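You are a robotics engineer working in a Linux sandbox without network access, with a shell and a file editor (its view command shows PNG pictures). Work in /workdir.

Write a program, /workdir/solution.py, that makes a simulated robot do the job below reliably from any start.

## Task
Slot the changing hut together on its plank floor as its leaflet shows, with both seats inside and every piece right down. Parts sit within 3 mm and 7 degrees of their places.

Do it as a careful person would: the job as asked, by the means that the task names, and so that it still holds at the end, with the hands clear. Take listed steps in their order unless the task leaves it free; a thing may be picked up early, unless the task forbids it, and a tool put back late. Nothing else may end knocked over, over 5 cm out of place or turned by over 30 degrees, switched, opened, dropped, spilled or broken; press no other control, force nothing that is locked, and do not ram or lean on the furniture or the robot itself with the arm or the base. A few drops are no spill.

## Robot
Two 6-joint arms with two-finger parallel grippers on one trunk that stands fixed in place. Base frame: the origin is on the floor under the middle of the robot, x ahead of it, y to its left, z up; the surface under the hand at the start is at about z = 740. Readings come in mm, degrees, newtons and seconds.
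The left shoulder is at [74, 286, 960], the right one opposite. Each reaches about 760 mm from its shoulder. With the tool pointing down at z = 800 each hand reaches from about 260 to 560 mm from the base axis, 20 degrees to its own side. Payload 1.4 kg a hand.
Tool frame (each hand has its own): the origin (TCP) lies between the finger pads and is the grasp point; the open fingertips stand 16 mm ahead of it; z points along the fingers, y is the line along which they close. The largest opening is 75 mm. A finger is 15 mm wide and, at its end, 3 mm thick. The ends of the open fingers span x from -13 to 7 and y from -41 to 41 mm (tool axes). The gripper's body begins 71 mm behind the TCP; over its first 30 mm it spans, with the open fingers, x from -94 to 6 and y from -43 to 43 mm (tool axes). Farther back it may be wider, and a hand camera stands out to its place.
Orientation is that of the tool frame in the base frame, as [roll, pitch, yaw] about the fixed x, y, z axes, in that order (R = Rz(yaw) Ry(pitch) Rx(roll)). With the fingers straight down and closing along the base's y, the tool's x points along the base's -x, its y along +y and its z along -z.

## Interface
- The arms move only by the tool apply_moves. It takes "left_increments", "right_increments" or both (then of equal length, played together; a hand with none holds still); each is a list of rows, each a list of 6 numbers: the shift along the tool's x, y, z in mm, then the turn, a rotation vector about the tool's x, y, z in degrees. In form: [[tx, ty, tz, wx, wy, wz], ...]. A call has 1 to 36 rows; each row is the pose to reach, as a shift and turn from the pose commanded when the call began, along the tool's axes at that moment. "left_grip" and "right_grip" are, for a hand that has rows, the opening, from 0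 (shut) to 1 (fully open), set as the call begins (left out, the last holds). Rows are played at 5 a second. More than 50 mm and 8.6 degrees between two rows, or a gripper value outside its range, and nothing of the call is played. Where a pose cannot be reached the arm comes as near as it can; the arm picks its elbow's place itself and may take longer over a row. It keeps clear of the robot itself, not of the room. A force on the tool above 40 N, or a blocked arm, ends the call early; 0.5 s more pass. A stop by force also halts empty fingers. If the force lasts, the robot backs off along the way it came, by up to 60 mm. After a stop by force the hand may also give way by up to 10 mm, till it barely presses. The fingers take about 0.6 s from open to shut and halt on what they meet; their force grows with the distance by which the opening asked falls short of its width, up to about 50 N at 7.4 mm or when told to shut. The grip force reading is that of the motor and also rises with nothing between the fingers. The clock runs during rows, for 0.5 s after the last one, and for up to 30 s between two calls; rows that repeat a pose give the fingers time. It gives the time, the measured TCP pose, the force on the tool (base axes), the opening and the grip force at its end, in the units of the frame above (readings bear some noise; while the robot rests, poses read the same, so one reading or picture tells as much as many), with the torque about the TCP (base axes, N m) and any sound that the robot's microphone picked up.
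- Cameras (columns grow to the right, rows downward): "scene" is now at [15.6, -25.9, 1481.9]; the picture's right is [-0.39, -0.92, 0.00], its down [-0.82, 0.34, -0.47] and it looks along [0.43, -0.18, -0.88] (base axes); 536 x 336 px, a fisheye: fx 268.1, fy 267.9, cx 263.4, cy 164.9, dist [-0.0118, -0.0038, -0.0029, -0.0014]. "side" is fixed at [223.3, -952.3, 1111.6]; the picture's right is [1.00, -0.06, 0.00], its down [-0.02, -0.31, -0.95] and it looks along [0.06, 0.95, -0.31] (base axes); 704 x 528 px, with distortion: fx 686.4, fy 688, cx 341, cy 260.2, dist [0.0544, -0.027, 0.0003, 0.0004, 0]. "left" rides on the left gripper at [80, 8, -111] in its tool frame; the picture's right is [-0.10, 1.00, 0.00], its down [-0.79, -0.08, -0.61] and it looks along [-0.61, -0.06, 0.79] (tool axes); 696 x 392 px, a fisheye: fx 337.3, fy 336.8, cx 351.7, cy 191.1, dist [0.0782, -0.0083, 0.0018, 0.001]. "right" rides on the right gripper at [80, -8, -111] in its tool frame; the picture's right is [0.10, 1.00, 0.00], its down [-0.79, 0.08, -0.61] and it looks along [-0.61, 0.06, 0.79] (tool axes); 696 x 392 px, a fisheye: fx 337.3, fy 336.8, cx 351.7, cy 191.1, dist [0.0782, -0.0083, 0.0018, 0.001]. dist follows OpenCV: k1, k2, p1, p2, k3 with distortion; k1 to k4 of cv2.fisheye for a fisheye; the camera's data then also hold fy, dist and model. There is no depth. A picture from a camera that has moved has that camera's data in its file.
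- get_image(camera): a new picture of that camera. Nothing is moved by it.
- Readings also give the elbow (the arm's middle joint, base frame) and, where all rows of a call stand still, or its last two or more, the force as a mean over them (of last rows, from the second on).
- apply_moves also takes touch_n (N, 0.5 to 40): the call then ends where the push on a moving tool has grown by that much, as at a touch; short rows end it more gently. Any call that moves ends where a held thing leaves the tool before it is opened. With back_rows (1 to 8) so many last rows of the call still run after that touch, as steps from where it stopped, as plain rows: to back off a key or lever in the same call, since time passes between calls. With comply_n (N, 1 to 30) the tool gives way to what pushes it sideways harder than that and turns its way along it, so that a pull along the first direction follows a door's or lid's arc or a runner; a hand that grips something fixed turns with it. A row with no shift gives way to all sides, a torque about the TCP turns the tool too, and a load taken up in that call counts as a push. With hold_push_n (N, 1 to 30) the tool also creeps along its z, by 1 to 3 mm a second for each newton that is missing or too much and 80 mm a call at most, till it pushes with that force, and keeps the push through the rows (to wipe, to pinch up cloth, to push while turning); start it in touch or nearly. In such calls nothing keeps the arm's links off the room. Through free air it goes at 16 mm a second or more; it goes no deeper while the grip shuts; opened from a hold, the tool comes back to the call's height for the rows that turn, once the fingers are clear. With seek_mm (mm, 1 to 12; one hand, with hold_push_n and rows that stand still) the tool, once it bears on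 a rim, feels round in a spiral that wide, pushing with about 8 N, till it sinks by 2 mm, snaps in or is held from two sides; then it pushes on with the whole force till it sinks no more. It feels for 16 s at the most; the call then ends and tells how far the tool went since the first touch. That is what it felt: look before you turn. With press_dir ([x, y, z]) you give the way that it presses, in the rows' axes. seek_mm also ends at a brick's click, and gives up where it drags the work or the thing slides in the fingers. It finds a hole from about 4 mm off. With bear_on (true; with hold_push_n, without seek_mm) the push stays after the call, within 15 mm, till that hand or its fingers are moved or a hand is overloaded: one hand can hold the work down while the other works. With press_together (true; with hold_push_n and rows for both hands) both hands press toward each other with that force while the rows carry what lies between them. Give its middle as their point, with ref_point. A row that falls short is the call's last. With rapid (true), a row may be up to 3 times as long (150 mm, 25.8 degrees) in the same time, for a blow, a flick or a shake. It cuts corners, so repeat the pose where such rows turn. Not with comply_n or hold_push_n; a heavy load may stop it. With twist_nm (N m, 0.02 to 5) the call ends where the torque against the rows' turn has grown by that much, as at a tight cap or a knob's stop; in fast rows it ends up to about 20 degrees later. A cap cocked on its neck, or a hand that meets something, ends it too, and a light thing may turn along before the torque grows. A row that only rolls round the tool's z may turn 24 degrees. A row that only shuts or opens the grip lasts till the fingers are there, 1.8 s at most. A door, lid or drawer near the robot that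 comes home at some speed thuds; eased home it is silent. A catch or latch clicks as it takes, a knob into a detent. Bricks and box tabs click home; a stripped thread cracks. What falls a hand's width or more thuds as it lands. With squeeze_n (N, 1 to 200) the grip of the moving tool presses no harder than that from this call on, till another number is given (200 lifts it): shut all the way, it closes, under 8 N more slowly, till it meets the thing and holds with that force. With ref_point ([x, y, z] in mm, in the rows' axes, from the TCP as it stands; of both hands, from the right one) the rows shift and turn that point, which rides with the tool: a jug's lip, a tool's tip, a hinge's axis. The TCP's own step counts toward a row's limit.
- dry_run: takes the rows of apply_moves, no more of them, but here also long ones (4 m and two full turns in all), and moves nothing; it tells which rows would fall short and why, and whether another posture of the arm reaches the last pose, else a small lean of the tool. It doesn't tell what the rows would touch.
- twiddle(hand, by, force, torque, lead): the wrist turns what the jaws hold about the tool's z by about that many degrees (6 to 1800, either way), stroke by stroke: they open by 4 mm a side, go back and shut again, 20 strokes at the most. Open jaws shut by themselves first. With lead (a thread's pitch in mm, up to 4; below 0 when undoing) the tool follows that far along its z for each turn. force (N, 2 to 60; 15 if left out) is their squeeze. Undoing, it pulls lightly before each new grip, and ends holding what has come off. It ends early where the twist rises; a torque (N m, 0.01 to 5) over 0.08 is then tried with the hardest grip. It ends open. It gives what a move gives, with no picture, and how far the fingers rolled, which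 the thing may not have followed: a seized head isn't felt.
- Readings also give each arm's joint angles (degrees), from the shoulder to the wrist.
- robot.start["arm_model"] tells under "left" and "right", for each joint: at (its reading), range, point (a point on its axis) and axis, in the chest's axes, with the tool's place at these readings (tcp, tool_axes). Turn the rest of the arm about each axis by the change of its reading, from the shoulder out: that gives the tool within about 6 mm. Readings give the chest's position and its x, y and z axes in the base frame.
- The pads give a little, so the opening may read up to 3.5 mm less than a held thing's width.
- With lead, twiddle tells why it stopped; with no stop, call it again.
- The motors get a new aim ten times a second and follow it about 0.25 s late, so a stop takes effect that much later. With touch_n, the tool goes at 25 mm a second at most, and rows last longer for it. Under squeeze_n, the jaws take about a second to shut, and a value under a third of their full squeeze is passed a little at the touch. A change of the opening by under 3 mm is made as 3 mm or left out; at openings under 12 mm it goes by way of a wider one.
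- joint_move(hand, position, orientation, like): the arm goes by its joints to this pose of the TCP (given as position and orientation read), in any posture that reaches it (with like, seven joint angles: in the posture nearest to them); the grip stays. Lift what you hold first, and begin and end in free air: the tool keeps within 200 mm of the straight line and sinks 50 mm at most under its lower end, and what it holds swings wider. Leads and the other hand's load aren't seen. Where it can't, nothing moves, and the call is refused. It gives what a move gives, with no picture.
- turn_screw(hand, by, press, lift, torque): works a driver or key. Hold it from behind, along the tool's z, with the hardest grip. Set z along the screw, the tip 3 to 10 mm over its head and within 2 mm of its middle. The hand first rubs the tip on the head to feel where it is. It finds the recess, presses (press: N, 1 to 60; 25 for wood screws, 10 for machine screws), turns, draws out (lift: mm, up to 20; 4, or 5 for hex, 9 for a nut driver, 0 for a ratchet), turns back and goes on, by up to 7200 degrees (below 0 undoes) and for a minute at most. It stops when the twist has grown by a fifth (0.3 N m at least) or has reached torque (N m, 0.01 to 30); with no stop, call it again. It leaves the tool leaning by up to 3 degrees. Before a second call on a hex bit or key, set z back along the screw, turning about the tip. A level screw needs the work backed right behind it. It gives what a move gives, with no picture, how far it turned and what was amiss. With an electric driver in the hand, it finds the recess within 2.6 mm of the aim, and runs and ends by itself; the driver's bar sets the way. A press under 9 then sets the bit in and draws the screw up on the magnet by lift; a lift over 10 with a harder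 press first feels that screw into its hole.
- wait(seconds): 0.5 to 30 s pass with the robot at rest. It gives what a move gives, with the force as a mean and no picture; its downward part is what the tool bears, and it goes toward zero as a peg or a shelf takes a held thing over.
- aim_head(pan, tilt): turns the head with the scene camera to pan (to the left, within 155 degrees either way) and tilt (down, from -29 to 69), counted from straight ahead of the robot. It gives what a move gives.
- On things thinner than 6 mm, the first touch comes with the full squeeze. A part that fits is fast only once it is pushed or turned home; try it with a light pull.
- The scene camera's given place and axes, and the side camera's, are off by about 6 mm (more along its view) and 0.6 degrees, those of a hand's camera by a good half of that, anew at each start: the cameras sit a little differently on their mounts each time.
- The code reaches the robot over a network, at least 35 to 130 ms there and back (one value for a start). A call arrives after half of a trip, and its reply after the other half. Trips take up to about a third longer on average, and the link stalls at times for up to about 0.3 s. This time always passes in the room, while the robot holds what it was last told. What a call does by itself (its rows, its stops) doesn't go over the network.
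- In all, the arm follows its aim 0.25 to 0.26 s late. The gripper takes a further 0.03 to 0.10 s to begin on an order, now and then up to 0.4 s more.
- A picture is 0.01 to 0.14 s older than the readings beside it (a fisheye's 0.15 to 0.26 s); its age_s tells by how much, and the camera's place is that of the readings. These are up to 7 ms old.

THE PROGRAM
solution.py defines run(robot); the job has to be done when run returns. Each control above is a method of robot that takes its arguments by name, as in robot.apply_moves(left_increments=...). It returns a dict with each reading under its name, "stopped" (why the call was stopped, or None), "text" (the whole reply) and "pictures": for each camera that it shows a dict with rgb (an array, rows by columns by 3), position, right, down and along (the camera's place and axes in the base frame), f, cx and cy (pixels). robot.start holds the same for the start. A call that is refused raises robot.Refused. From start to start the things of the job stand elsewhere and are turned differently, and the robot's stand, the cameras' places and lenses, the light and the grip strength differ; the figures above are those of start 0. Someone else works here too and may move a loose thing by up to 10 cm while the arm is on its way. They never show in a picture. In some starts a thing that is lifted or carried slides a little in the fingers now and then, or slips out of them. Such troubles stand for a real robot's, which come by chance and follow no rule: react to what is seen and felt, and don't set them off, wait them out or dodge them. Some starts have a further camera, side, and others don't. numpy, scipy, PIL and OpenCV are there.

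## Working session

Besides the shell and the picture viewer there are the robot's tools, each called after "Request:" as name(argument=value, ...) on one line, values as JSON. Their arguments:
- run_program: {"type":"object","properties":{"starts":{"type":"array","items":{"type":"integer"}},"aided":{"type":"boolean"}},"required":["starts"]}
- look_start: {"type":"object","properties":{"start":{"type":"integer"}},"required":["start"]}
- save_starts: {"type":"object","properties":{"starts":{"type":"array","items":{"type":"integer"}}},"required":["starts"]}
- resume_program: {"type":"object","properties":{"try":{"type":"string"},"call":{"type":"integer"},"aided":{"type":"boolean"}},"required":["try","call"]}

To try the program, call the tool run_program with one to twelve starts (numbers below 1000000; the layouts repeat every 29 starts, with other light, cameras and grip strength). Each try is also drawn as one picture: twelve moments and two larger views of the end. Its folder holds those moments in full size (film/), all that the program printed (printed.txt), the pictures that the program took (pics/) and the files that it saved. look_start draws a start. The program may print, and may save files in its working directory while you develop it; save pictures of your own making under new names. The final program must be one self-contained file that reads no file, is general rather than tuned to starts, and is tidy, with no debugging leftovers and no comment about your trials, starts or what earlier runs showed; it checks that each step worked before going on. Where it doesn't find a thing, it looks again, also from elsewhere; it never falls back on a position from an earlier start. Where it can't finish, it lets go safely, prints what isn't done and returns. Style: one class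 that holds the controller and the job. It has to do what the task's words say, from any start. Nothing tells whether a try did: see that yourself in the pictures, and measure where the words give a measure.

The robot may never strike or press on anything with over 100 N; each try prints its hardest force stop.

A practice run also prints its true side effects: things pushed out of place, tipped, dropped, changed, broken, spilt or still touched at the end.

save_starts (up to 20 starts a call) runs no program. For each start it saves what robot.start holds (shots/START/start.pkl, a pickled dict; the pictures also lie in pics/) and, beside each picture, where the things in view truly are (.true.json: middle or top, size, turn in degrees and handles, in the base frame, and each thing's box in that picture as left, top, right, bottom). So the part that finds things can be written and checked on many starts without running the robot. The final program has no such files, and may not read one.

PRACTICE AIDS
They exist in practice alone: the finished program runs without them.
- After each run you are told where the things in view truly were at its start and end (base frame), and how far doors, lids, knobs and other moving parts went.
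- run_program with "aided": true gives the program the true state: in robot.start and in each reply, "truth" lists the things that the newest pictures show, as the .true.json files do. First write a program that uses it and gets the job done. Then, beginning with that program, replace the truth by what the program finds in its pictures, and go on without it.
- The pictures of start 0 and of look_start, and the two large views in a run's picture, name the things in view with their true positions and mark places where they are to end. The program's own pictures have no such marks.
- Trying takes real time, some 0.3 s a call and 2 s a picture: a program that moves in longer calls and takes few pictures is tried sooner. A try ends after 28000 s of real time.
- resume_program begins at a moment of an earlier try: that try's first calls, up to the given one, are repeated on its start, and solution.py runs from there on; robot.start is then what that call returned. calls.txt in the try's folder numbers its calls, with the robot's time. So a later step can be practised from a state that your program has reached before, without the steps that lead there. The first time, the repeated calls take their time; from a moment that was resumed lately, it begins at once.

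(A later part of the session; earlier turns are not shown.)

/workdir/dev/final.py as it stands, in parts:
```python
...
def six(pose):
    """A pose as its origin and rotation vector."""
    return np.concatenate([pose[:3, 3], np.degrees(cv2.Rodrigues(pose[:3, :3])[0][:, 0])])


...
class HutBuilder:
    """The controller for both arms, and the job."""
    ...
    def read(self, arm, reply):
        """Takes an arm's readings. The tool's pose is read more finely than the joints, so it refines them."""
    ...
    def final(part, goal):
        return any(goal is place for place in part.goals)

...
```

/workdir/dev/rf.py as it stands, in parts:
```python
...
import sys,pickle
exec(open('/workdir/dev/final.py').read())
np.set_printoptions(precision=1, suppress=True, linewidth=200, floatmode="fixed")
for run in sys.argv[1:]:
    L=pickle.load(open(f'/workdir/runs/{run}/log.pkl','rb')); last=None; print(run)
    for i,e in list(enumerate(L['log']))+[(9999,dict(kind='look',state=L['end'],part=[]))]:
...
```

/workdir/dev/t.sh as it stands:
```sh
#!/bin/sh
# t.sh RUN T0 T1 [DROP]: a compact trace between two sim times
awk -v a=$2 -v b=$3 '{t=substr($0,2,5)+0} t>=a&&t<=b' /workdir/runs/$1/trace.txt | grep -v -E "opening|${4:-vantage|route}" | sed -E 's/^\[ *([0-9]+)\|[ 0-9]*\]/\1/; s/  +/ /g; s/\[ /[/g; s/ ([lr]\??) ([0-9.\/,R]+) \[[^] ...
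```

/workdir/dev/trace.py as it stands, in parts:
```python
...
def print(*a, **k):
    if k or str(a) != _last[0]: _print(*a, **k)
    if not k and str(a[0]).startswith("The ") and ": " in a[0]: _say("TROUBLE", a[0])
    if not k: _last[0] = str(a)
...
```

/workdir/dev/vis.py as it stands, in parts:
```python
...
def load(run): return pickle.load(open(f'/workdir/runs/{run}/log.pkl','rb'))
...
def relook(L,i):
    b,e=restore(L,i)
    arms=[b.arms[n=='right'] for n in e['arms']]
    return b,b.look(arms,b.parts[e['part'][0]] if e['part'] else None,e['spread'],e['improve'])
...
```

```bash
cd /workdir; cat > dev/fl.py <<'EOF'
# fl.py RUN...: where the floor was thought to be, whenever that changed
import sys,pickle
exec(open('/workdir/dev/final.py').read())
np.set_printoptions(precision=1, suppress=True, linewidth=200, floatmode="fixed")
for run in sys.argv[1:]:
    L=pickle.load(open(f'/workdir/runs/{run}/log.pkl','rb')); last=np.zeros(3); s=run; prev=0
    for i,e in list(enumerate(L['log']))+[(9999,dict(kind='look',state=L['end'],part=[]))]:
        if e['kind']!='look': continue
        d=six(e['state']['parts'][0][0])[[0,1,5]]
        if np.abs(d-last).max()>.7: s+=f' #{prev}{d}'; last=d
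        prev=i
    print(s.replace('[ ','['))
EOF
python3 dev/fl.py $(cd runs; ls -d 022_*); dev/t.sh 022_start42 990 1042 "route|shut" 200
```

```text
022_start42 #81[-0.8  0.2  0.1] #98[0.1 0.5 0.1] #232[0.3  1.2 -0.0] #265[-0.6  1.6 -0.1] #273[0.2 1.1 0.0] #287[1.2  1.0 -0.1] #337[1.1  2.7 -0.1] #341[1.0  3.7 -0.0] #384[1.0  2.5 -0.1] #389[2.0  1.5 -0.2] #397[1.1  1.3 -0.2] #417[1.0  0.5 -0.1]
022_start43 #31[-0.8  0.4 -0.2] #41[-1.8  0.5 -0.0] #52[-1.0  0.8  0.2] #67[-1.0 -0.8  0.4] #90[-1.6  0.0  0.4] #130[-0.9  0.4  0.4] #235[-0.9 -0.3  0.4] #257[-0.0  0.3  0.5] #263[1.0 0.6 0.5] #285[0.5 -0.3  0.5] #316[1.7 -0.1  0.4] #324[0.7 -0.0  0.6] #338[0.7 1.0 0.4] #358[-0.1  1.3  0.3] #387[-0.4  0.6  0.3] #437[-1.2  0.3  0.3]
022_start45 #25[-0.2 -0.7  0.1] #52[-0.5  0.0  0.1] #148[0.3 0.1 0.2] #196[1.1  0.4 -0.1] #232[1.2 -0.8 -0.1] #265[1.6 -0.0 -0.1] #312[1.2  0.8 -0.1] #334[1.1 1.9 0.1] #351[1.0 0.9 0.0] #379[0.7  0.0 -0.0] #391[0.5 -0.7 -0.1]
022_start46 #27[-0.7  0.1 -0.2] #112[-0.1  1.4 -0.3] #116[-0.5  0.3 -0.2] #153[0.3 -0.2 -0.1] #190[0.2 -1.1 -0.3] #216[0.1 -0.4 -0.3] #226[0.9 -1.1 -0.3] #240[1.7 -1.2 -0.2] #254[1.4 -0.4 -0.2] #285[1.5  0.3 -0.1] #307[2.6  0.7 -0.1] #326[1.7 0.7 0.0] #348[0.5  1.6 -0.3] #352[-0.3  2.1 -0.3] #360[1.2  1.6 -0.2] #370[1.3  0.7 -0.1] #410[1.3  1.5 -0.3] #437[1.3  2.7 -0.2] #441[0.8  3.7 -0.1] #445[0.6 4.6 0.0] #451[0.2 5.4 0.1] #461[-0.8  6.4  0.3] #471[-1.2  7.5  0.4] #475[-1.1  8.3  0.5] #485[0.4 11.7  0.3] #491[1.4 14.2  0.3] #495[14.0 16.4  0.4] #496[13.8 18.2  0.4] #502[3.1 12.3  0.0] #510[3.1 13.7  0.1] #514[3.0 15.1  0.2] #515[2.8 16.3  0.2] #519[2.9 17.7  0.3] #524[3.0 19.1  0.3] #528[3.3 20.5  0.3] #529[3.5 21.9  0.3] #535[3.7 23.4  0.3] #539[4.0 24.9  0.3] #540[4.2 26.4  0.3] #546[4.2 27.8  0.3] #547[4.3 29.2  0.3] #551[4.3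 30.6  0.3] #552[4.4 32.0  0.3] #558[4.4 33.3  0.3] #559[4.3 34.5  0.3] #563[4.4 35.7  0.3] #564[4.4 36.8  0.3] #570[4.5 38.3  0.3] #571[4.5 39.6  0.4] #575[4.8 41.0  0.4] #576[5.0 42.4  0.4] #582[5.0 43.8  0.4] #583[5.0 45.2  0.4]
022_start48 #181[0.8  0.3 -0.1] #191[1.4 -0.7 -0.0] #200[1.4 0.2 0.0] #214[0.4 -0.1  0.1] #288[0.7  1.0 -0.2] #311[0.4  0.1 -0.2]
022_start52 #28[-0.9  0.2  0.1] #44[0.3 0.6 0.1] #58[-0.5  0.5  0.2] #70[0.2 0.3 0.2] #151[1.2 0.1 0.2] #189[0.5 1.0 0.1] #195[0.2 1.7 0.1] #204[0.8 0.7 0.1] #254[0.6 -0.0  0.1] #303[0.2 -1.5 -0.0] #313[-0.3 -3.3 -0.1] #321[0.1 -2.3 -0.1] #341[0.2 -1.3 -0.2] #351[0.2 -0.2 -0.2]
022_start67 #35[-0.8 -0.0  0.2] #80[0.1  0.1 -0.0] #107[-0.9  0.0  0.1] #117[-0.2  0.5  0.0] #200[0.3 -0.3  0.1] #218[0.8  0.5 -0.0] #274[0.7 -0.3 -0.1] #354[0.5 0.4 0.2] #414[1.9  0.2 -0.1] #419[3.1  0.4 -0.2] #439[2.0  0.5 -0.1] #447[1.3  0.1 -0.1]
022_start69 #67[-0.3 -0.8  0.1] #90[-0.8 -0.0  0.2] #110[-0.1  0.2  0.0] #162[0.7 0.3 0.1] #208[1.5 0.6 0.2] #259[0.2 -0.2  0.2] #267[-0.6 -0.3  0.1] #287[0.5 -0.1  0.1] #313[-0.3 -0.3  0.1] #369[0.4  0.1 -0.2] #475[0.7 -0.6 -0.0]
994 DONE fence 75 floor [1.2 .6 0 0 0 -.1]
994 PLAN c362 fence left final=True cost 0 w3 from [-135.0 270.0 22.0] y-90 p10 r0 to [-81.7 72.8 24.0] y-90 p10 r0
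1009 look#321 c366 l .72/409,1.00/68 | .72/58 moved [-.1 -.2 .1 .9 0 -.2] togoal [197.1 53.2 -1.9 .9 0 -.1]
1012 glide c367 e117 off [-1.4 1.7 -.6]
1015 glide c368 e118 off [-1.2 1.9 -.9]
1017 glide c369 e116 off [-.1 .7 -.9]
1020 glide c370 e118 off [-1.8 2.6 -1.0]
1028 glide c374 e116 off [-.5 .7 -1.0] togoal [197.9 54.0 25.1 1.2 -.2 .4]
1031 vantage [-242.1 -83.5 144.6] y5 p40 r0
1040 look#333 c379 r .71/519,.99/138 l .98/112,.96/782 | .76/66 inhand [-.6 -.1 .4 0 .4 -.2] togoal [-.4 3.3 24.6 1.0 -.7 -.5]
```

```bash
cd /workdir; grep -n -E "PLAN|TROUBLE|DONE|!!" runs/022_start46/trace.txt | cut -c1-190 | tail -22; grep -E "look#(41[0-9]|43[0-9]|44[0-9]|45[0-9]|46[0-9]|47[0-9]|48[0-9]|49[0-9]|50[0-9]|51[0-9]) " runs/022_start46/trace.txt | sed -E 's/^\[ *([0-9]+)\|[ 0-9]*\]/\1/; s/  +/ /g; s/\[ /[/g; s/\b0\././g' | cut -c1-220
```

```text
92:[  294| 467] PLAN c112 gable left final=True cost 1.0 w3 from [ 60.0 220.0  88.0] y0 p25 r0 to [29.4 -0.1 90.0] y-0 p25 r-0 (1.3s)
112:[  353| 548] TROUBLE The gable: it does not sit right.
113:[  353| 550] PLAN c138 gable right final=True cost 0.0 w3 from [31.7 -5.8 88.8] y-3 p10 r5 to [29.5  0.1 90.0] y-0 p10 r0 (1.5s)
129:[  406| 625] DONE gable 112 floor [-0.4 -0.1  0.0  0.0  0.0 -0.3]
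130:[  406| 626] PLAN c159 gable left final=True cost 0.0 w3 from [ 60.0 270.0  88.0] y0 p10 r0 to [29.9 69.8 90.0] y-0 p10 r0 (1.6s)
150:[  471| 713] DONE gable 66 floor [ 0.0 -0.2  0.0  0.0  0.0 -0.1]
151:[  471| 726] PLAN c185 plain wall right final=True cost 2.3 w3 from [ 115.0 -225.0   60.0] y90 p15 r0 to [70.1 19.7 73.0] y90 p15 r0 (13.3s)
185:[  595| 967] DONE plain wall 124 floor [ 0.4 -1.4  0.0  0.0  0.0 -0.2]
186:[  595| 980] PLAN c231 doorway wall right final=True cost 2.3 w3 from [  68.0 -225.0   60.0] y90 p15 r0 to [-9.6 18.6 73.0] y90 p15 r0 (13.5s)
199:[  655|1065] TROUBLE The doorway wall: the work board or the plank floor has moved.
278:[  949|1993] DONE doorway wall 354 floor [ 2.1  0.6  0.0  0.0  0.0 -0.1]
279:[  949|2007] PLAN c362 purple door left final=False cost 0.7 w3 from [-55.0 220.0  44.0] y0 p10 r0 to [ 60.0 220.0  43.0] y0 p10 r0 (13.6s)
296:[ 1004|2069]   !! 379 stopped in row 2 (left hand): the force on the tool passed its limit at 55 N (the readings are from after the stop); the commanded pose is now the measured one []
297:[ 1005|2073] TROUBLE The purple door: the left arm stopped short (stopped in row 2 (left hand): the force on the tool passed its limit at 55 N (the readings are from after the stop); the
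309:[ 1047|2175] PLAN c397 purple door left final=True cost 2.8 w3 from [ 46.2 219.5  52.1] y-0 p24 r1 to [-46.0 -52.4  55.0] y-0 p25 r0 (8.0s)
328:[ 1114|2296] DONE purple door 165 floor [ 0.1  2.2  0.0  0.0  0.0 -0.3]
329:[ 1114|2304] PLAN c422 pink door left final=False cost 0.7 w3 from [-55.0 170.0  44.0] y0 p10 r0 to [ 60.0 170.0  43.0] y0 p10 r0 (8.2s)
348:[ 1180|2423] PLAN c447 pink door right final=True cost 2.8 w3 from [ 43.8 172.7  52.3] y1 p24 r-2 to [-45.8  53.2  55.0] y0 p25 r0 (9.0s)
382:[ 1304|2671] DONE pink door 190 floor [ 1.5  1.4  0.0  0.0  0.0 -0.3]
383:[ 1304|2673] PLAN c491 fence right final=True cost 0.0 w3 from [-135.0  180.0   22.0] y90 p10 r0 to [-81.9 -70.2  24.0] y90 p10 r-0 (1.3s)
456:[ 1571|3488] TROUBLE The fence: it does not slip in.
524:[ 1804|4271] TROUBLE The fence: it does not slip in.
1283 look#410 c482 l .90/260,.97/216 [-.1 .1 -.2 .0 .0 .0] r 1.00/437,.95/1340 [-1.3 -.7 .2 .1 -.1 .1] | .63/60 inhand [.3 -.8 .4 .4 -.2 -.0] togoal [-.4 -1.5 -.4 -.3 -.4 .2]
1290 look#414 c487 l .90/256,.97/222 [.2 .1 -.2 -.0 .0 -.0] r .89/466,.97/968 [.4 .3 .8 .1 .1 .1] | .81/107 moved [.3 .0 .2 -1.3 .7 -1.1] togoal [-.6 -1.7 -.2 -1.8 .2 -.8]
1304 look#418 c491 r .95/462,.84/474 [-.3 .1 .5 -.0 -.0 .1] | .94/340 moved [.1 -.1 -.2 .1 .2 -.1] togoal [-7.5 -299.5 -16.3 .1 .2 90.2]
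1356 look#437 c511 l .92/140,1.00/138 [1.0 .6 2.3 -.1 -.2 -.2] r 1.00/107,.95/827 [-2.2 1.9 -.1 .3 .7 -.1] | .80/85 inhand [-.9 .1 .4 -.0 .2 -.1] togoal [-1.1 7.2 24.1 .6 1.5 .2]
1368 look#441 c516 l .99/134,.99/128 [.2 -.2 1.4 -.2 -.1 .1] r 1.00/101,.95/815 [-1.0 .7 -.3 .2 -.1 -.2] | .69/74 inhand [.3 -.0 -.4 -.4 -.3 .1] togoal [-1.8 3.8 9.8 .6 .6 -.5]
1374 look#445 c521 l .98/141,.98/120 [.6 .5 .9 .0 -.1 .1] r 1.00/99,.94/820 [-.9 .5 1.4 -.1 .2 -.0] | .74/76 inhand [-.7 .0 .6 .3 -.7 .1] togoal [-.6 4.5 20.6 .7 -.0 .1]
1397 look#451 c528 l .98/132,.99/122 [2.2 -1.0 .3 -.1 -.4 .1] r 1.00/105,.95/826 [.2 .1 -.7 .2 -.2 .1] | .68/71 inhand [.8 -.1 -.9 -.3 .4 .1] togoal [-2.3 3.6 9.6 .8 .7 -.5]
1404 look#455 c533 l .95/132,.99/101 [-.1 1.2 -.1 .2 -.1 -.0] r 1.00/106,.94/809 [-.4 .7 1.1 .1 .2 -.0] | .65/80 inhand [-3.1 .0 -.5 -.0 .2 .4] togoal [.9 5.6 20.4 1.0 .8 -.2]
1427 look#461 c540 l 1.00/131,.94/113 [-.9 1.6 -1.6 .4 .3 .4] r 1.00/111,.94/813 [-1.0 1.0 -.3 .2 -.0 -.3] | .72/75 inhand [3.1 -.1 .8 .3 .4 -.0] togoal [-3.8 3.1 8.5 -.1 1.2 -.2]
1434 look#465 c545 l .95/133,.85/128 [.2 1.5 -.3 .2 .0 -.0] r 1.00/100,.93/819 [-.4 .8 1.4 .0 .1 -.1] | .72/78 inhand [.1 -.1 -.8 .2 -1.1 -.1] togoal [-1.7 4.8 20.8 .6 -.5 .3]
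1457 look#471 c552 l .83/134,.82/133 [.0 .5 -.5 .1 .1 .1] r 1.00/106,.94/776 [-.1 -.2 -1.0 .1 -.1 .1] | .78/72 inhand [.3 -.0 -.7 -.2 -.1 .1] togoal [-2.2 2.2 9.7 .7 .4 -.5]
1463 look#475 c557 l .68/132,.85/130 [.2 1.2 .4 .1 -.0 -.1] r 1.00/100,.93/846 [-.6 .1 1.3 -.1 .1 -.0] | .71/84 inhand [-2.7 .2 -.7 -.0 -.2 .1] togoal [.3 6.7 20.4 1.0 .6 .3]
1486 look#481 c564 l .79/132,.88/114 [-1.5 .3 1.0 -.1 .2 .1] r 1.00/98,.94/786 [-.1 -.1 -.8 .1 -.1 -.0] | .51/74 inhand [-1.2 .0 -1.3 -.3 .1 -.1] togoal [.9 4.6 11.9 1.0 .5 -.1]
1493 look#485 c569 l .93/136,.96/148 [-2.8 -6.9 2.1 -1.2 .3 -.5] r 1.00/101,.95/769 [-3.6 -.5 .5 -.3 -.1 -.0] | .73/77 inhand [4.6 -.2 .9 .0 .3 -.2] togoal [-6.1 6.3 19.2 1.1 .8 .7]
1518 look#491 c576 l .95/129,.97/176 [-1.6 -.2 2.8 -.3 .2 -.0] r 1.00/107,.94/792 [-1.7 -1.3 -1.5 -.1 .0 .1] | .65/69 inhand [-.6 .0 -3.3 -.3 -4.9 -.2] togoal [-.4 3.6 15.0 .9 -4.1 .1]
1527 look#495 c581 l .97/129,.95/189 [-6.4 3.5 1.8 .3 .6 -.3] r 1.00/111,.80/782 [-2.4 -.5 .9 -.2 .0 .0] | .45/75 inhand [.0 -.0 .0 .0 .0 .0] togoal [-.2 15.4 21.7 .8 .4 .4]
1527 look#496 c583 l .79/155,.77/225 [1.4 1.7 -6.9 1.0 -.1 -.3] r 1.00/109,.73/875 [-1.7 .1 .2 .0 -.2 -.1] | .45/67 inhand [.0 -.0 .0 .0 .0 .0] togoal [-.2 15.4 21.6 .8 .2 .4]
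1557 look#502 c590 l .83/154,.80/236 [9.4 -6.5 1.5 -1.1 -1.1 .6] r 1.00/132,.84/896 [5.3 .0 -1.9 .0 -.3 .2] | .60/84 inhand [.3 .2 5.1 -.1 5.9 -.1] togoal [-3.1 -7.5 12.1 .3 6.8 .1]
1581 look#510 c599 l .76/238,.67/374 [3.0 -1.8 -2.9 .2 -.4 -.2] r 1.00/106,.98/835 [-1.8 .3 1.9 -.1 .5 -.0] | .54/70 inhand [-.3 -.1 .4 .3 -.5 -.0] togoal [-1.0 5.2 20.7 .5 .6 .3]
1593 look#514 c604 l .77/231,.66/369 [.8 .0 .0 -.1 -.1 -.0] r 1.00/101,.98/818 [-1.4 .7 -.8 .1 -.1 -.1] | .38/98 inhand [.0 .0 -.0 .0 .0 .0] togoal [-1.8 6.0 9.8 .7 .8 -.3]
1593 look#515 c606 l .76/226,.63/343 [.3 -.4 -.3 -.0 -.0 -.0] r 1.00/102,.98/822 [-1.2 .0 .3 .0 .0 -.1] | .47/96 inhand [.0 .0 -.0 .0 .0 .0] togoal [-1.8 6.0 9.7 .7 .8 -.3]
1601 look#519 c611 l .75/219,.66/389 [.3 -.4 .2 .0 -.0 .0] r 1.00/110,.97/816 [-1.4 -.1 .9 -.1 .1 -.0] | .55/71 inhand [.2 .0 -.4 .2 -.1 -.0] togoal [-1.5 5.4 20.4 .8 .5 .1]
```

```bash
cd /workdir; cat > /tmp/d.py <<'EOF'
exec(open('/workdir/dev/vis.py').read().split("if __name__")[0])
L=load('022_start46')
fit=HutBuilder.fit
def f(self,views,unknowns,wide=False,passes=(6,3)):
    fit(self,views,unknowns,wide,passes); print('   ',[v.camera[0] for v,_ in views],[u.step for u in unknowns],f"{self.board.score:.2f}/{self.board.count} {self.floor.score:.2f}/{self.floor.count}")
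HutBuilder.fit=f
for i in (437,441,445,519):
    print(i); relook(L,i)
EOF
python3 /tmp/d.py; python3 dev/vis.py 022_start46 437r 437l -d
```

```text
437
    ['l'] [array([ 0.2,  0.1,  1.2, -0.1, -0.0, -0.2]), array([ 0.3, -0.0,  0.0,  0.0,  0.0, -0.0])] 0.91/138 0.99/142
    ['r'] [array([-1.9,  1.9, -0.2,  0.3,  0.4, -0.1]), array([-0.5,  1.2,  0.0,  0.0,  0.0,  0.1])] 1.00/106 0.95/826
    ['l', 'r'] [array([-0.3,  0.1, -0.5, -0.0, -0.2, -0.2]), array([-0.0,  0.0, -0.0,  0.0,  0.0,  0.0]), array([ 0.0, -0.0, -0.0, -0.0,  0.0, -0.0])] 0.00/0 0.00/0
    ['l', 'r'] [array([-0.5,  0.0,  0.6,  0.0, -0.1,  0.0]), array([ 0.8,  0.2,  1.3, -0.1, -0.2,  0.0]), array([-0.3,  0.0,  0.0,  0.0,  0.3,  0.0])] 0.95/244 0.95/968
441
    ['l'] [array([-0.3, -0.4,  0.2, -0.1,  0.0, -0.0]), array([ 0.3, -0.5,  0.0,  0.0,  0.0, -0.0])] 0.91/134 0.98/131
    ['r'] [array([-1.0,  0.6, -0.3,  0.2, -0.1, -0.2]), array([-0.8,  1.5,  0.0,  0.0,  0.0,  0.2])] 1.00/102 0.95/817
    ['l', 'r'] [array([ 0.8, -0.1, -1.7, -0.3, -0.6, -0.0]), array([-0.0,  0.0,  0.0, -0.0,  0.0,  0.0]), array([ 0.0,  0.0, -0.0,  0.0, -0.0, -0.0])] 0.00/0 0.00/0
    ['l', 'r'] [array([-0.5,  0.1,  0.9, -0.2, -0.1,  0.1]), array([ 0.6,  0.6,  1.2, -0.0, -0.1,  0.1]), array([-0.0,  0.0,  0.0,  0.0,  0.0,  0.0])] 0.98/236 0.95/942
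445
    ['l'] [array([ 0.0, -0.5, -0.2, -0.0, -0.0, -0.1]), array([ 0.5, -0.8,  0.0,  0.0,  0.0, -0.1])] 0.91/135 0.99/136
    ['r'] [array([-0.9,  0.5,  1.3, -0.1,  0.0, -0.0]), array([-0.6,  1.8,  0.0,  0.0,  0.0,  0.1])] 1.00/101 0.94/820
    ['l', 'r'] [array([ 0.1, -0.0, -0.5,  0.1, -0.4, -0.1]), array([-0.0,  0.0, -0.0,  0.0,  0.0,  0.0]), array([ 0.0, -0.0, -0.0,  0.0, -0.0, -0.0])] 0.00/0 0.00/0
    ['l', 'r'] [array([-0.5,  0.0,  1.0,  0.1,  0.4,  0.1]), array([ 0.4,  1.4,  1.2,  0.1, -0.1,  0.2]), array([-0.1,  0.0,  0.0,  0.0,  0.1, -0.0])] 0.98/239 0.95/943
519
    ['l'] [array([-0.1, -0.2,  0.1,  0.0,  0.0,  0.1]), array([ 0.2, -0.0,  0.0,  0.0,  0.0, -0.1])] 0.70/221 0.65/387
    ['r'] [array([-1.4, -0.0,  0.9, -0.1,  0.1, -0.0]), array([-0.1,  1.4,  0.0,  0.0,  0.0,  0.1])] 1.00/108 0.96/815
    ['l', 'r'] [array([ 0.2, -0.0, -0.6,  0.1, -0.6, -0.0]), array([ 0.1,  0.0, -0.1,  0.0, -0.0,  0.0]), array([-0.0, -0.0, -0.0, -0.0,  0.0, -0.0])] 0.00/0 0.00/0
    ['l', 'r'] [array([ 0.0,  0.0,  0.0,  0.0,  0.3, -0.0]), array([ 0.3, -0.3,  0.1, -0.0, -0.1, -0.1]), array([-0.0,  0.0,  0.0,  0.0,  0.0,  0.0])] 0.80/327 0.85/1224
```

View /tmp/v.png

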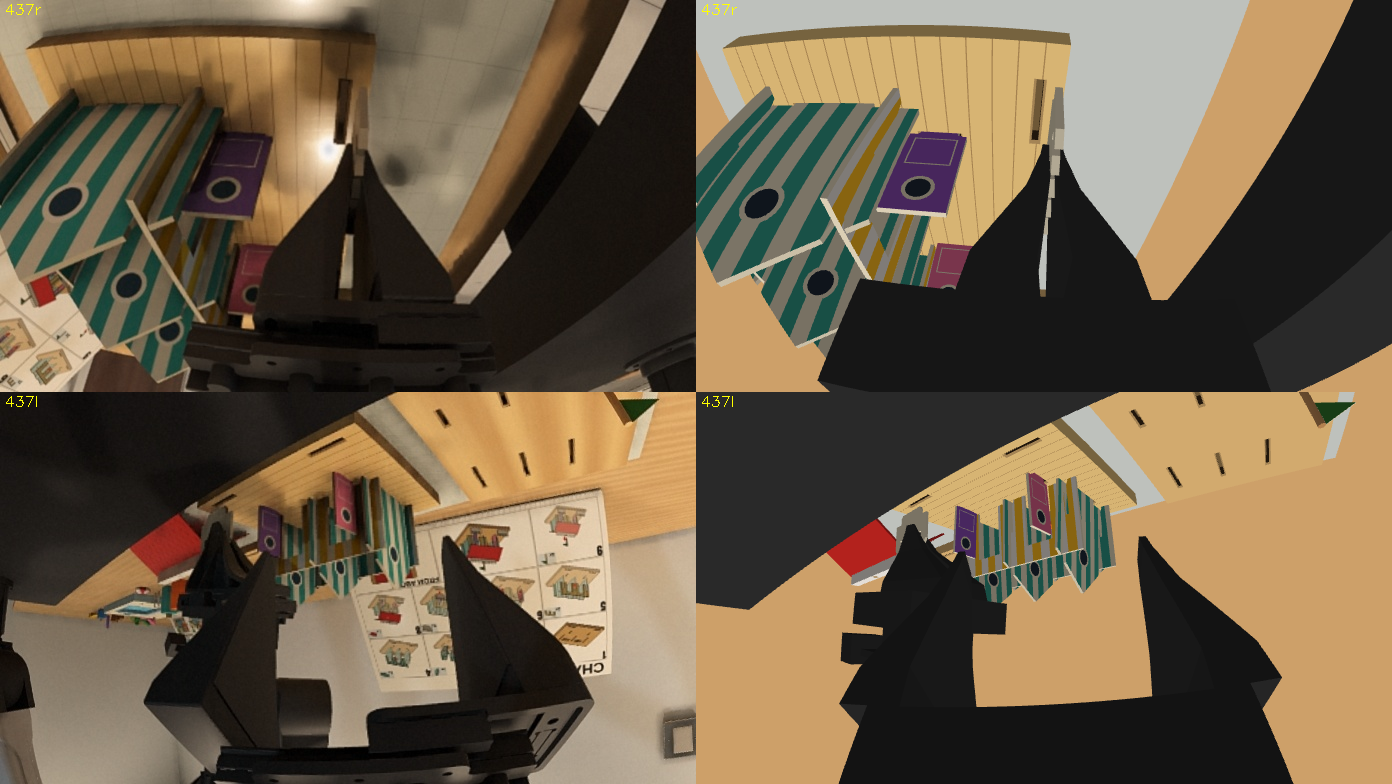

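```bash
cd /workdir; awk '{t=substr($0,2,5)+0} t>=1340&&t<=1430' runs/022_start46/trace.txt | grep -v "opening\|route" | sed -E 's/^\[ *([0-9]+)\|[ 0-9]*\]/\1/; s/  +/ /g; s/\[ /[/g; s/\b0\././g; s/look(#[0-9]+).*\|/look\1/' | cut -c1-150; echo; awk '{t=substr($0,2,5)+0} t>=985&&t<=1030' runs/022_start46/trace.txt | grep -v "opening" | sed -E 's/^\[ *([0-9]+)\|[ 0-9]*\]/\1/; s/  +/ /g; s/\[ /[/g; s/\b0\././g; s/look(#[0-9]+).*\|/look\1/' | cut -c1-150
```

```text
1342 glide c506 e77 off [-1.9 -4.1 -7.6] F [2.8 4.9 -.3] togoal [245.4 57.4 18.5 4.6 1.1 1.0]
1347 vantage [-165.0 150.8 146.1] y-30 p40 r-0 (2.6s)
1356 look#437 .80/85 inhand [-.9 .1 .4 -.0 .2 -.1] togoal [-1.1 7.2 24.1 .6 1.5 .2]
1359 glide c512 e132 off [-4.6 -2.1 -4.1] F [-1.5 .1 -.6] togoal [-2.3 4.8 20.9 .7 .5 .3]
1362 glide c513 e133 off [-4.5 -1.7 7.2] F [-2.8 -1.6 9.5] togoal [-1.9 4.8 9.2 .7 .6 .2]
1368 shake c514 e133 off [-3.3 -1.4 13.9] F [-3.6 -.5 16.3] togoal [-1.8 3.5 8.9 .5 .9 -.5]
1368 look#441 .69/74 inhand [.3 -.0 -.4 -.4 -.3 .1] togoal [-1.8 3.8 9.8 .6 .6 -.5]
1372 glide c518 e132 off [-3.9 -2.6 -3.7] F [-.3 -.7 -1.6] togoal [-4.6 8.0 21.1 1.4 1.2 -.4]
1374 glide c519 e132 off [-3.8 -1.7 -2.6] F [1.9 1.0 -.7] togoal [-1.9 4.2 22.4 .9 .5 .3]
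1374 look#445 .74/76 inhand [-.7 .0 .6 .3 -.7 .1] togoal [-.6 4.5 20.6 .7 -.0 .1]
1378 glide c522 e131 off [-4.2 -.7 -3.2] F [.7 1.0 -.8] togoal [-.8 4.5 21.8 .8 .4 .4]
1381 glide c523 e133 off [-5.5 -1.5 6.4] F [-1.4 -2.5 9.2] togoal [-1.7 5.8 8.4 .8 .4 .4]
1393 shake c525 e133 off [-4.5 -1.0 7.4] F [-2.8 -3.0 9.1] togoal [-1.2 4.7 8.4 .6 .5 -.0]
1397 shake c526 e132 off [-3.6 -.2 13.1] F [-.6 -.9 16.8] togoal [-.4 3.9 8.1 .7 .6 -.3]
1397 look#451 .68/71 inhand [.8 -.1 -.9 -.3 .4 .1] togoal [-2.3 3.6 9.6 .8 .7 -.5]
1402 glide c530 e131 off [-3.7 -2.3 -3.3] F [.2 -.3 -1.3] togoal [-4.8 7.7 21.5 1.5 1.2 -.5]
1404 glide c531 e132 off [-4.9 -2.1 -4.5] F [.1 -.1 -.6] togoal [-2.2 5.3 20.5 1.0 .4 .3]
1404 look#455 .65/80 inhand [-3.1 .0 -.5 -.0 .2 .4] togoal [.9 5.6 20.4 1.0 .8 -.2]
1408 glide c534 e132 off [-4.8 -2.0 -3.9] F [1.0 1.0 -.6] togoal [-2.1 5.1 21.1 .8 .5 .1]
1410 glide c535 e133 off [-4.5 -1.6 7.8] F [-2.5 -.9 11.3] togoal [-1.8 4.8 9.8 .8 .6 .1]
1423 shake c537 e133 off [-3.5 -1.7 8.5] F [-1.6 -1.3 11.1] togoal [-1.9 3.7 9.5 .5 .7 -.2]
1427 shake c538 e133 off [-2.7 -1.0 14.4] F [-2.4 -1.2 17.5] togoal [-1.3 2.8 9.4 .4 .8 -.3]
1427 look#461 .72/75 inhand [3.1 -.1 .8 .3 .4 -.0] togoal [-3.8 3.1 8.5 -.1 1.2 -.2]

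985 glide c371 e137 off [58.9 -23.1 -48.0] F [1.4 -2.6 1.0]
988 glide c372 e138 off [57.2 -20.0 -50.1] F [1.8 -1.9 -1.5]
990 glide c373 e137 off [57.9 -22.4 -48.1] F [2.3 -1.2 1.5]
993 glide c374 e138 off [57.8 -20.1 -50.1] F [-.9 .4 .4]
995 glide c375 e138 off [54.0 -20.2 -51.2] F [-.1 -.9 .2]
998 glide c376 e139 off [56.6 -20.3 -50.4] F [1.1 -.3 .6]
1002 shut c377 gap 2.9
1003 shut c378 gap 2.3
1004 !! 379 stopped in row 2 (left hand): the force on the tool passed its limit at 55 N (the readings are from after the stop); the commanded pose is
1005 TROUBLE The purple door: the left arm stopped short (stopped in row 2 (left hand): the force on the tool passed its limit at 55 N (the readings a
1006 shut c381 gap 2.3
1006 route left -> [44.2 220.0 68.7] y0 p19 r-0 top 87 (.0s)
1008 vantage [105.7 14.1 159.9] y105 p40 r-0 (2.1s)
1019 look#326 .81/120 inhand [-1.4 .0 -2.1 -.2 4.9 .0] togoal [-21.9 -1.9 28.8 -.1 5.5 .1]
1023 glide c387 e116 off [-1.0 -.7 -.5] F [1.5 .0 1.1] togoal [-1.3 -.8 24.5 -.1 .4 -.3]
1026 glide c388 e119 off [-.6 -.3 -.6] F [-1.1 .3 .1] togoal [-.6 -.3 1.4 -.1 .0 -.2]
```

```bash
cd /workdir; ls; ls dev dev/src; wc -l dev/src/*; cat dev/src/10_job.py
```

```text
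dev
pics
runs
shots
solution.py
start0
dev:
base0.py
build.sh
camlib.py
e1.py
e10.py
e11.py
e12.py
e2.py
e3.py
e4.py
e5.py
e6.py
e7.py
e8.py
e9.py
final.py
fl.py
joints.py
mock.py
mockall.sh
plot.py
reach.py
rf.py
seats.py
sheet.py
src
src_v1
src_v2
src_v3
src_v4
src_v5
src_v6
sub.py
sum.py
t.sh
tab.py
tr.sh
trace.py
vis.py

dev/src:
00_head.py
05_kit.py
07_pieces.py
10_job.py
15_arms.py
17_plan.py
20_vision.py
25_seeing.py
90_run.py
  116 dev/src/00_head.py
  209 dev/src/05_kit.py
   80 dev/src/07_pieces.py
  346 dev/src/10_job.py
  197 dev/src/15_arms.py
  232 dev/src/17_plan.py
  244 dev/src/20_vision.py
  217 dev/src/25_seeing.py
    3 dev/src/90_run.py
 1644 total
class HutBuilder:
    """The controller for both arms, and the job."""

    def __init__(self, robot):
        self.robot = robot
        self.lenses = {}
        self.base = flat(-435, 30, -762)                # the robot's base frame; a guess until the board is found
        self.lost = False                               # the last look did not show the board where it was thought to be
        self.board, self.beam = body(shape(board_faces()), SAME), body(shape(box(*BEAM, BLACK)), self.base, masks=True)
        self.finger = {side: shape(finger_faces(side)) for side in (-1, 1)}
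        self.finger_skin = {side: skin(finger_faces(side), 4) for side in (-1, 1)}
        self.palm, self.palm_skin = [shape(faces) for faces in palm_blocks()], skin(sum(palm_blocks(), []), 10)
        self.parts = leaflet_steps()
        self.floor, *self.steps = self.parts
        self.arms = [self.arm_of(name) for name in ("left", "right")]

    # ------------------------------------------------------------- the job

    def build(self):
        """Goes through the leaflet, and again for any piece that a later one has disturbed."""
        try:
            for arm in self.arms:
                self.follow(arm, list(np.linspace(arm.aim, PARKED, 20)), 28)
            self.get_bearings()
            self.draw_nearer()
            for part in self.steps * 3:
                self.install(part)
        except Trouble as trouble:
            print(f"Stopped: {trouble}.")
        for arm in self.arms:
            with suppress(Trouble):
                self.travel(arm, PARKED)
        undone = [part.name for part in self.steps if not self.sits(part)]
        print(f"Not in place: {', '.join(undone)}." if undone else "The hut is built.")

    def get_bearings(self):
        """Finds the work board, and how each free hand and its camera truly lie."""
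        for arm in self.arms:
            self.travel(arm, PARKED)
        self.find_board()
        for arm, side in zip(self.arms, (1, -1)):
            if arm.part:
                continue
            for angles in self.lookouts(arm, np.array([-60, 130 * side, 0]), side * np.array([-20, -50, 0]), (10, 30)):
                self.travel(arm, angles)
                if not arm.mounted:
                    self.find_camera(arm)
                if arm.mounted and self.look([arm])[0].found:
                    break
            else:
                raise Trouble(f"the {arm.name} hand's camera does not show the work board")

    def draw_nearer(self):
        """If the back wall's rack is out of easy reach, draws the board's end a little nearer by the wall in front."""
        arm, (back, front) = self.arms[1], [part for part in self.steps if part.name.endswith("wall")]
        way = min((inv(self.base) @ back.pose)[0, 3] - EASY_REACH, 50)
        if way < 15:
            return
        self.survey()
        moves = [self.taking(arm, front, grip, front.pose) for grip in grips_at([(0, 50, 0)], 3, 20)]
        move = min(moves, key=lambda move: move.cost + move.grip.cost)
        if move.cost == np.inf:
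            return
        with suppress(Trouble):
            self.grasp(move)
            start = aim = arm.tool
            for _ in range(5):
                rest = way + difference(start, arm.tool)[0]
                if rest > 4:
                    aim = frame((-min(rest, 30), 0, 0)) @ aim
                    self.glide(arm, aim)
        if arm.part:
            self.base = self.beam.pose = frame(-difference(start, arm.tool)[:3]) @ self.base
            self.let_go(move)
        front.pose, front.seen = move.source, False
        self.get_bearings()

    def install(self, part):
        """Takes one piece to its place in the hut, unless it sits there, and tries again after any trouble."""
        move = None
        for _ in range(16):
            try:
                self.survey()
                if not self.holder(part):
                    if part.host:
                        self.install(part.host)
                    if self.sits(part):
                        return
                    move = self.plan(part)
                    self.pick(move)
                self.put(move)
            except Trouble as trouble:
                print(f"The {part.name}: {trouble}.")
                part.troubles.append(str(trouble))
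                hopeless = part.troubles.count(str(trouble)) >= 4
                if self.lost:
                    with suppress(Trouble):
                        self.get_bearings()
                if move:
                    self.recover(move, hopeless or len(part.troubles) % 2 == 0)
                if hopeless:
                    break
        if self.holder(part):
            self.recover(move, True)
        if not self.sits(part):
            raise Trouble(f"the {part.name} would not go in")

    def holder(self, part):
        return next((arm for arm in self.arms if arm.part is part), None)

    def recover(self, move, put_back):
        """Counts a trouble against the grip, feels whether the piece is still held, and may set it down again."""
        arm, part = move.arm, move.part
        move.grip.cost += 1.5
        with suppress(Trouble):
            if arm.part:
                self.fingers(arm, 0)
                if arm.gap < .8:
                    arm.part, part.seen = None, False
            if arm.part and put_back:
                stops = self.free(part, sum(part.stops, [])) if part.lies else []
                costs = [self.placing(arm, part, self.true_grip(move), stop).cost - 4 * stop[2, 2] for stop in stops]
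                goal = (stops + [move.source])[np.argmin(costs + [99])]
                self.put(Record(**dict(vars(move), goal=goal)), False)
        with suppress(Trouble):
            if arm.part and put_back:
                self.let_go(move)

    @staticmethod
    def true_grip(move):
        return Record(pose=inv(move.arm.hold), width=move.grip.width)

    @staticmethod
    def recognised(part):
        """Whether the last look has shown a piece. A faint likeness will do for one that can't lie just anyhow."""
        return part.seen or not part.lies and part.score > .15

    def check_scene(self):
        if self.lost or not self.floor.seen:
            raise Trouble("the work board or the plank floor has moved")

    def grasp(self, move):
        """Looks at the piece from close by and takes hold of it, gently at first."""
        arm, part, grip = move.arm, move.part, move.grip
        self.fingers(arm, self.opening(arm, part, grip, move.postures[0]))
        self.travel(arm, move.postures[2])
        spread = (3, 3, 1.5, 1, 1, 3) if part.loose else (.3, .3, .3, 1.5, part.swivel, part.swivel)
        for scale in 1, 3:
            self.look([arm], part, np.multiply(scale, spread))
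            self.check_scene()
            if self.recognised(part):
                break
        if not self.recognised(part) or norm(difference(move.source, part.pose)) > 12:
            raise Trouble("it is no longer where it was seen")
        try:
            self.reach(arm, part.pose @ move.approach)
            for force in 7, 200:
                self.fingers(arm, 0, squeeze_n=force)
            if not max(.8, grip.width - 4) < arm.gap < grip.width + 2:
                raise Trouble("the fingers missed it")
        except Trouble:
            part.seen = False
            self.let_go(move)
            raise
        arm.part, arm.hold = part, self.squared(part, inv(arm.tool) @ part.pose, inv(grip.pose))

    def pick(self, move):
        """Takes hold of the piece and lifts it, unless it only has to be set right."""
        self.grasp(move)
        if not self.over(move.part, move.goal):
            self.lift(move.arm, self.lifted(move.part, move.arm.tool))

    @staticmethod
    def squared(part, hold, planned):
        """How a piece lies in the hand once the pads have pressed it into their middle plane. A pole keeps its turn."""
        step, pole = difference(planned, hold), planned[:3, 2] * bool(part.host)
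        return displaced(planned, step * (1, 0, 1, 0, 1, 0) + np.r_[0, 0, 0, pole * (pole @ step[3:])])

    def lift(self, arm, goal):
        """Raises the tool from where it truly is to the goal, and wiggles it if its piece sticks."""
        self.relax(arm)
        self.glide(arm, goal)
        for more in 0, 6, 12, 18:
            if arm.tool[2, 3] > goal[2, 3] - 10:
                return
            self.shake(arm, [arm.aim, self.solve(arm, raised(goal, more), arm.aim)[0]], 2)
        raise Trouble("it sticks")

    @staticmethod
    def over(part, goal):
        """Whether a piece is so near its place that it can be brought there in a straight line."""
        miss = difference(goal, part.pose)
        return norm(miss[:2]) < 25 and norm(miss[3:]) < 15

    @staticmethod
    def miss(part, goal):
        """How far a piece's feet are beside their place, and how far the highest is over it."""
        misses = apply(part.pose, part.feet) - apply(goal, part.feet)
        return Record(beside=norm(misses[:, :2].mean(0)), height=misses[:, 2].max())

    @contextmanager
    def watched(self, move):
        """Has the free hand look on, if there is room for it, and gives the hands whose cameras see the work."""
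        watcher, path = self.other(move.arm), self.way_to_watch(move)
        if path is None:
            yield [move.arm]
            return
        try:
            self.fingers(watcher, 75)
            self.follow(watcher, path, 28)
            yield [watcher, move.arm]
        finally:
            self.follow(watcher, path[np.abs(np.array(path) - watcher.aim).max(1).argmin()::-1], 28)

    def put(self, move, wary=True):
        """Carries the piece over its place, sinks it home, lets go and looks how it sits."""
        arm, part, goal = move.arm, move.part, move.goal
        final = self.final(part, goal)
        if not self.over(part, goal):
            posture = self.solve(arm, goal, NEUTRAL, arm.hold)[0]
            self.travel(arm, self.solve(arm, self.hover(part, goal), posture, arm.hold)[0])
        with self.watched(move) as eyes:
            self.check_hold(eyes, part)
            self.check_scene()
            if wary and self.miss(part, goal).height > part.guides[0][0]:
                self.check_grip(move)
            for guide in part.guides:
                self.enter(arm, goal, eyes, *guide)
            self.press_home(arm, goal, eyes)
            if part.play and final:
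                self.centre(arm, goal, eyes)
            self.let_go(move)
            part.loose = bool(part.lies) and not final
            if part.host and final:
                self.look(eyes, part.host, (1, 1, 1, .5, .5, .5))
            self.look(eyes, part, (1, 1, 1.5, 2.5, 2.5, 1 + 2 * part.swivel))
        for guest in self.steps:
            if guest.host is part and self.over(guest, guest.goals[0]):
                guest.seen = False
        if final and not self.sits(part):
            raise Trouble("it does not sit right")

    def check_hold(self, eyes, part, improve=True):
        """Finds how the piece lies in the fingers, and where the piece is that it is to go into."""
        if part.host and self.over(part, part.goals[0]):
            self.look(eyes, part.host, (3, 1.5, 1, 1, 1, 1), improve)
            if not self.sits(part.host, (5.5, 7)):
                raise Trouble(f"the {part.host.name} has moved")
        for scale in 1, 3:
            swivel = part.swivel * (scale if part.lies else 1)
            self.look(eyes, part, (3 * scale, max(.5, swivel / 3), 3 * scale, swivel, 2.5 * scale, swivel), improve)
            if part.seen:
                return

    def check_grip(self, move):
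        """Makes sure that the piece was seen in the hand, and that the hand has room to put it in as it lies there."""
        if not self.recognised(move.part):
            raise Trouble("it is not to be seen in the hand")
        grip = self.true_grip(move)
        if norm(difference(grip.pose, move.grip.pose)[3:]) > 8:
            if self.placing(move.arm, move.part, grip, move.goal).cost == np.inf:
                raise Trouble("it lies askew in the hand")

    def enter(self, arm, goal, eyes, top, through, *sway):
        """Lowers the held piece through a guide. Where it misses, it feels about with a sway, or else aims anew."""
        part, aside = arm.part, np.zeros(3)
        for attempt in range(8):
            miss = self.miss(part, goal)
            if miss.height < through and miss.beside < 6:
                return
            if miss.height < top + 8:
                self.lift(arm, raised(arm.tool, top + 15 - miss.height))
            if attempt == 7:
                break
            if attempt:
                self.glide(arm, raised(goal, top + 15), arm.hold)
                self.check_hold(eyes, part)
            aim = frame(aside) @ goal
            self.glide(arm, raised(aim, top + 15), arm.hold)
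            self.glide(arm, raised(aim, through - 3), arm.hold, 3)
            if any(sway):
                if attempt and self.miss(part, goal).height > through:
                    turns = np.linspace(0, 2 * np.pi, 17)[1:, None] * (1, 2) * (-1) ** attempt
                    places = np.c_[sway * np.sin(turns), np.linspace(top - 1, top - 9, 16)]
                    self.urge(arm, [goal @ frame(place) for place in places], 12)
                self.urge(arm, [raised(goal, through - 10)], 2 if attempt else 4)
            self.check_hold(eyes, part, False)
            if not any(sway):
                spiral = np.array([np.cos(2.4 * attempt), np.sin(2.4 * attempt)])
                aside[:2] = .6 * np.clip(difference(part.pose, aim)[:2], -4, 4) + min(.5 * attempt, 1.2) * spiral
        self.glide(arm, self.hover(part, goal), arm.hold)
        raise Trouble("it does not slip in")

    def urge(self, arm, poses, swings):
        """Takes the held piece through poses close by: with a shake or, where it is in a piece that yields, slowly."""
        path = [arm.aim]
        for pose in poses:
            path.append(self.solve(arm, pose, path[-1], arm.hold)[0])
        if arm.part.host:
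            self.follow(arm, path, 3)
        else:
            self.shake(arm, path, swings)

    def press_home(self, arm, goal, eyes):
        """Presses the held piece down till it is home, it sinks no more, or the fingertips are on the ground."""
        miss = self.miss(arm.part, goal)
        for depth in 6, 6, 9, 12:
            tips = apply(arm.tool, [(-6, 0, 16), (6, 0, 16)])[:, 2].min() - self.ground(*arm.tool[:2, 3])
            if min(miss.height, tips) < 1.5:
                return
            self.urge(arm, [raised(goal, max(miss.height - 30, -depth / (2 if arm.part.host else 1)))], 4)
            self.check_hold(eyes, arm.part, False)
            before, miss = miss, self.miss(arm.part, goal)
            if before.height - .4 < miss.height < 2.6:
                return

    def centre(self, arm, goal, eyes):
        """Centres a piece that has play in its place, or its host by it, aiming beyond by some of what was missed."""
        part, aim = arm.part, raised(goal, .5)
        for share in 0, .6, .5, .4, .4:
            miss = difference(part.pose, goal)
            if part.host:
                miss[:2] = min((difference(part.host.pose, place) for place in part.host.goals), key=norm)[:2]
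            if norm(miss[:2]) < 1.2 and abs(miss[5]) < 1.5:
                return
            aim = displaced(aim, (share or bool(part.host)) * miss * (1, 1, 0, 0, 0, 1))
            self.urge(arm, [aim], 2)
            self.check_hold(eyes, part, False)

    def let_go(self, move):
        """Eases the arm, opens the fingers and draws them straight back."""
        arm = move.arm
        self.relax(arm)
        self.fingers(arm, self.opening(arm, move.part, move.grip, arm.angles), squeeze_n=200)
        arm.part = None
        self.glide(arm, withdrawn(arm.tool))

    def sits(self, part, slack=None):
        """Whether a piece was seen right down in its place. In its slot it may lean by as much as the slot lets it."""
        slack = slack or np.minimum(part.slack + len(part.troubles) * np.array([.15, .5]), (3, 6.5))
        for goal in part.goals * part.seen:
            miss, turn = self.miss(part, goal), difference(goal, part.pose)[3:]
            if np.less((miss.beside, abs(turn[2]), abs(miss.height), norm(turn[:2])), (*slack, 3, 7.5)).all():
                return True
        return False
```

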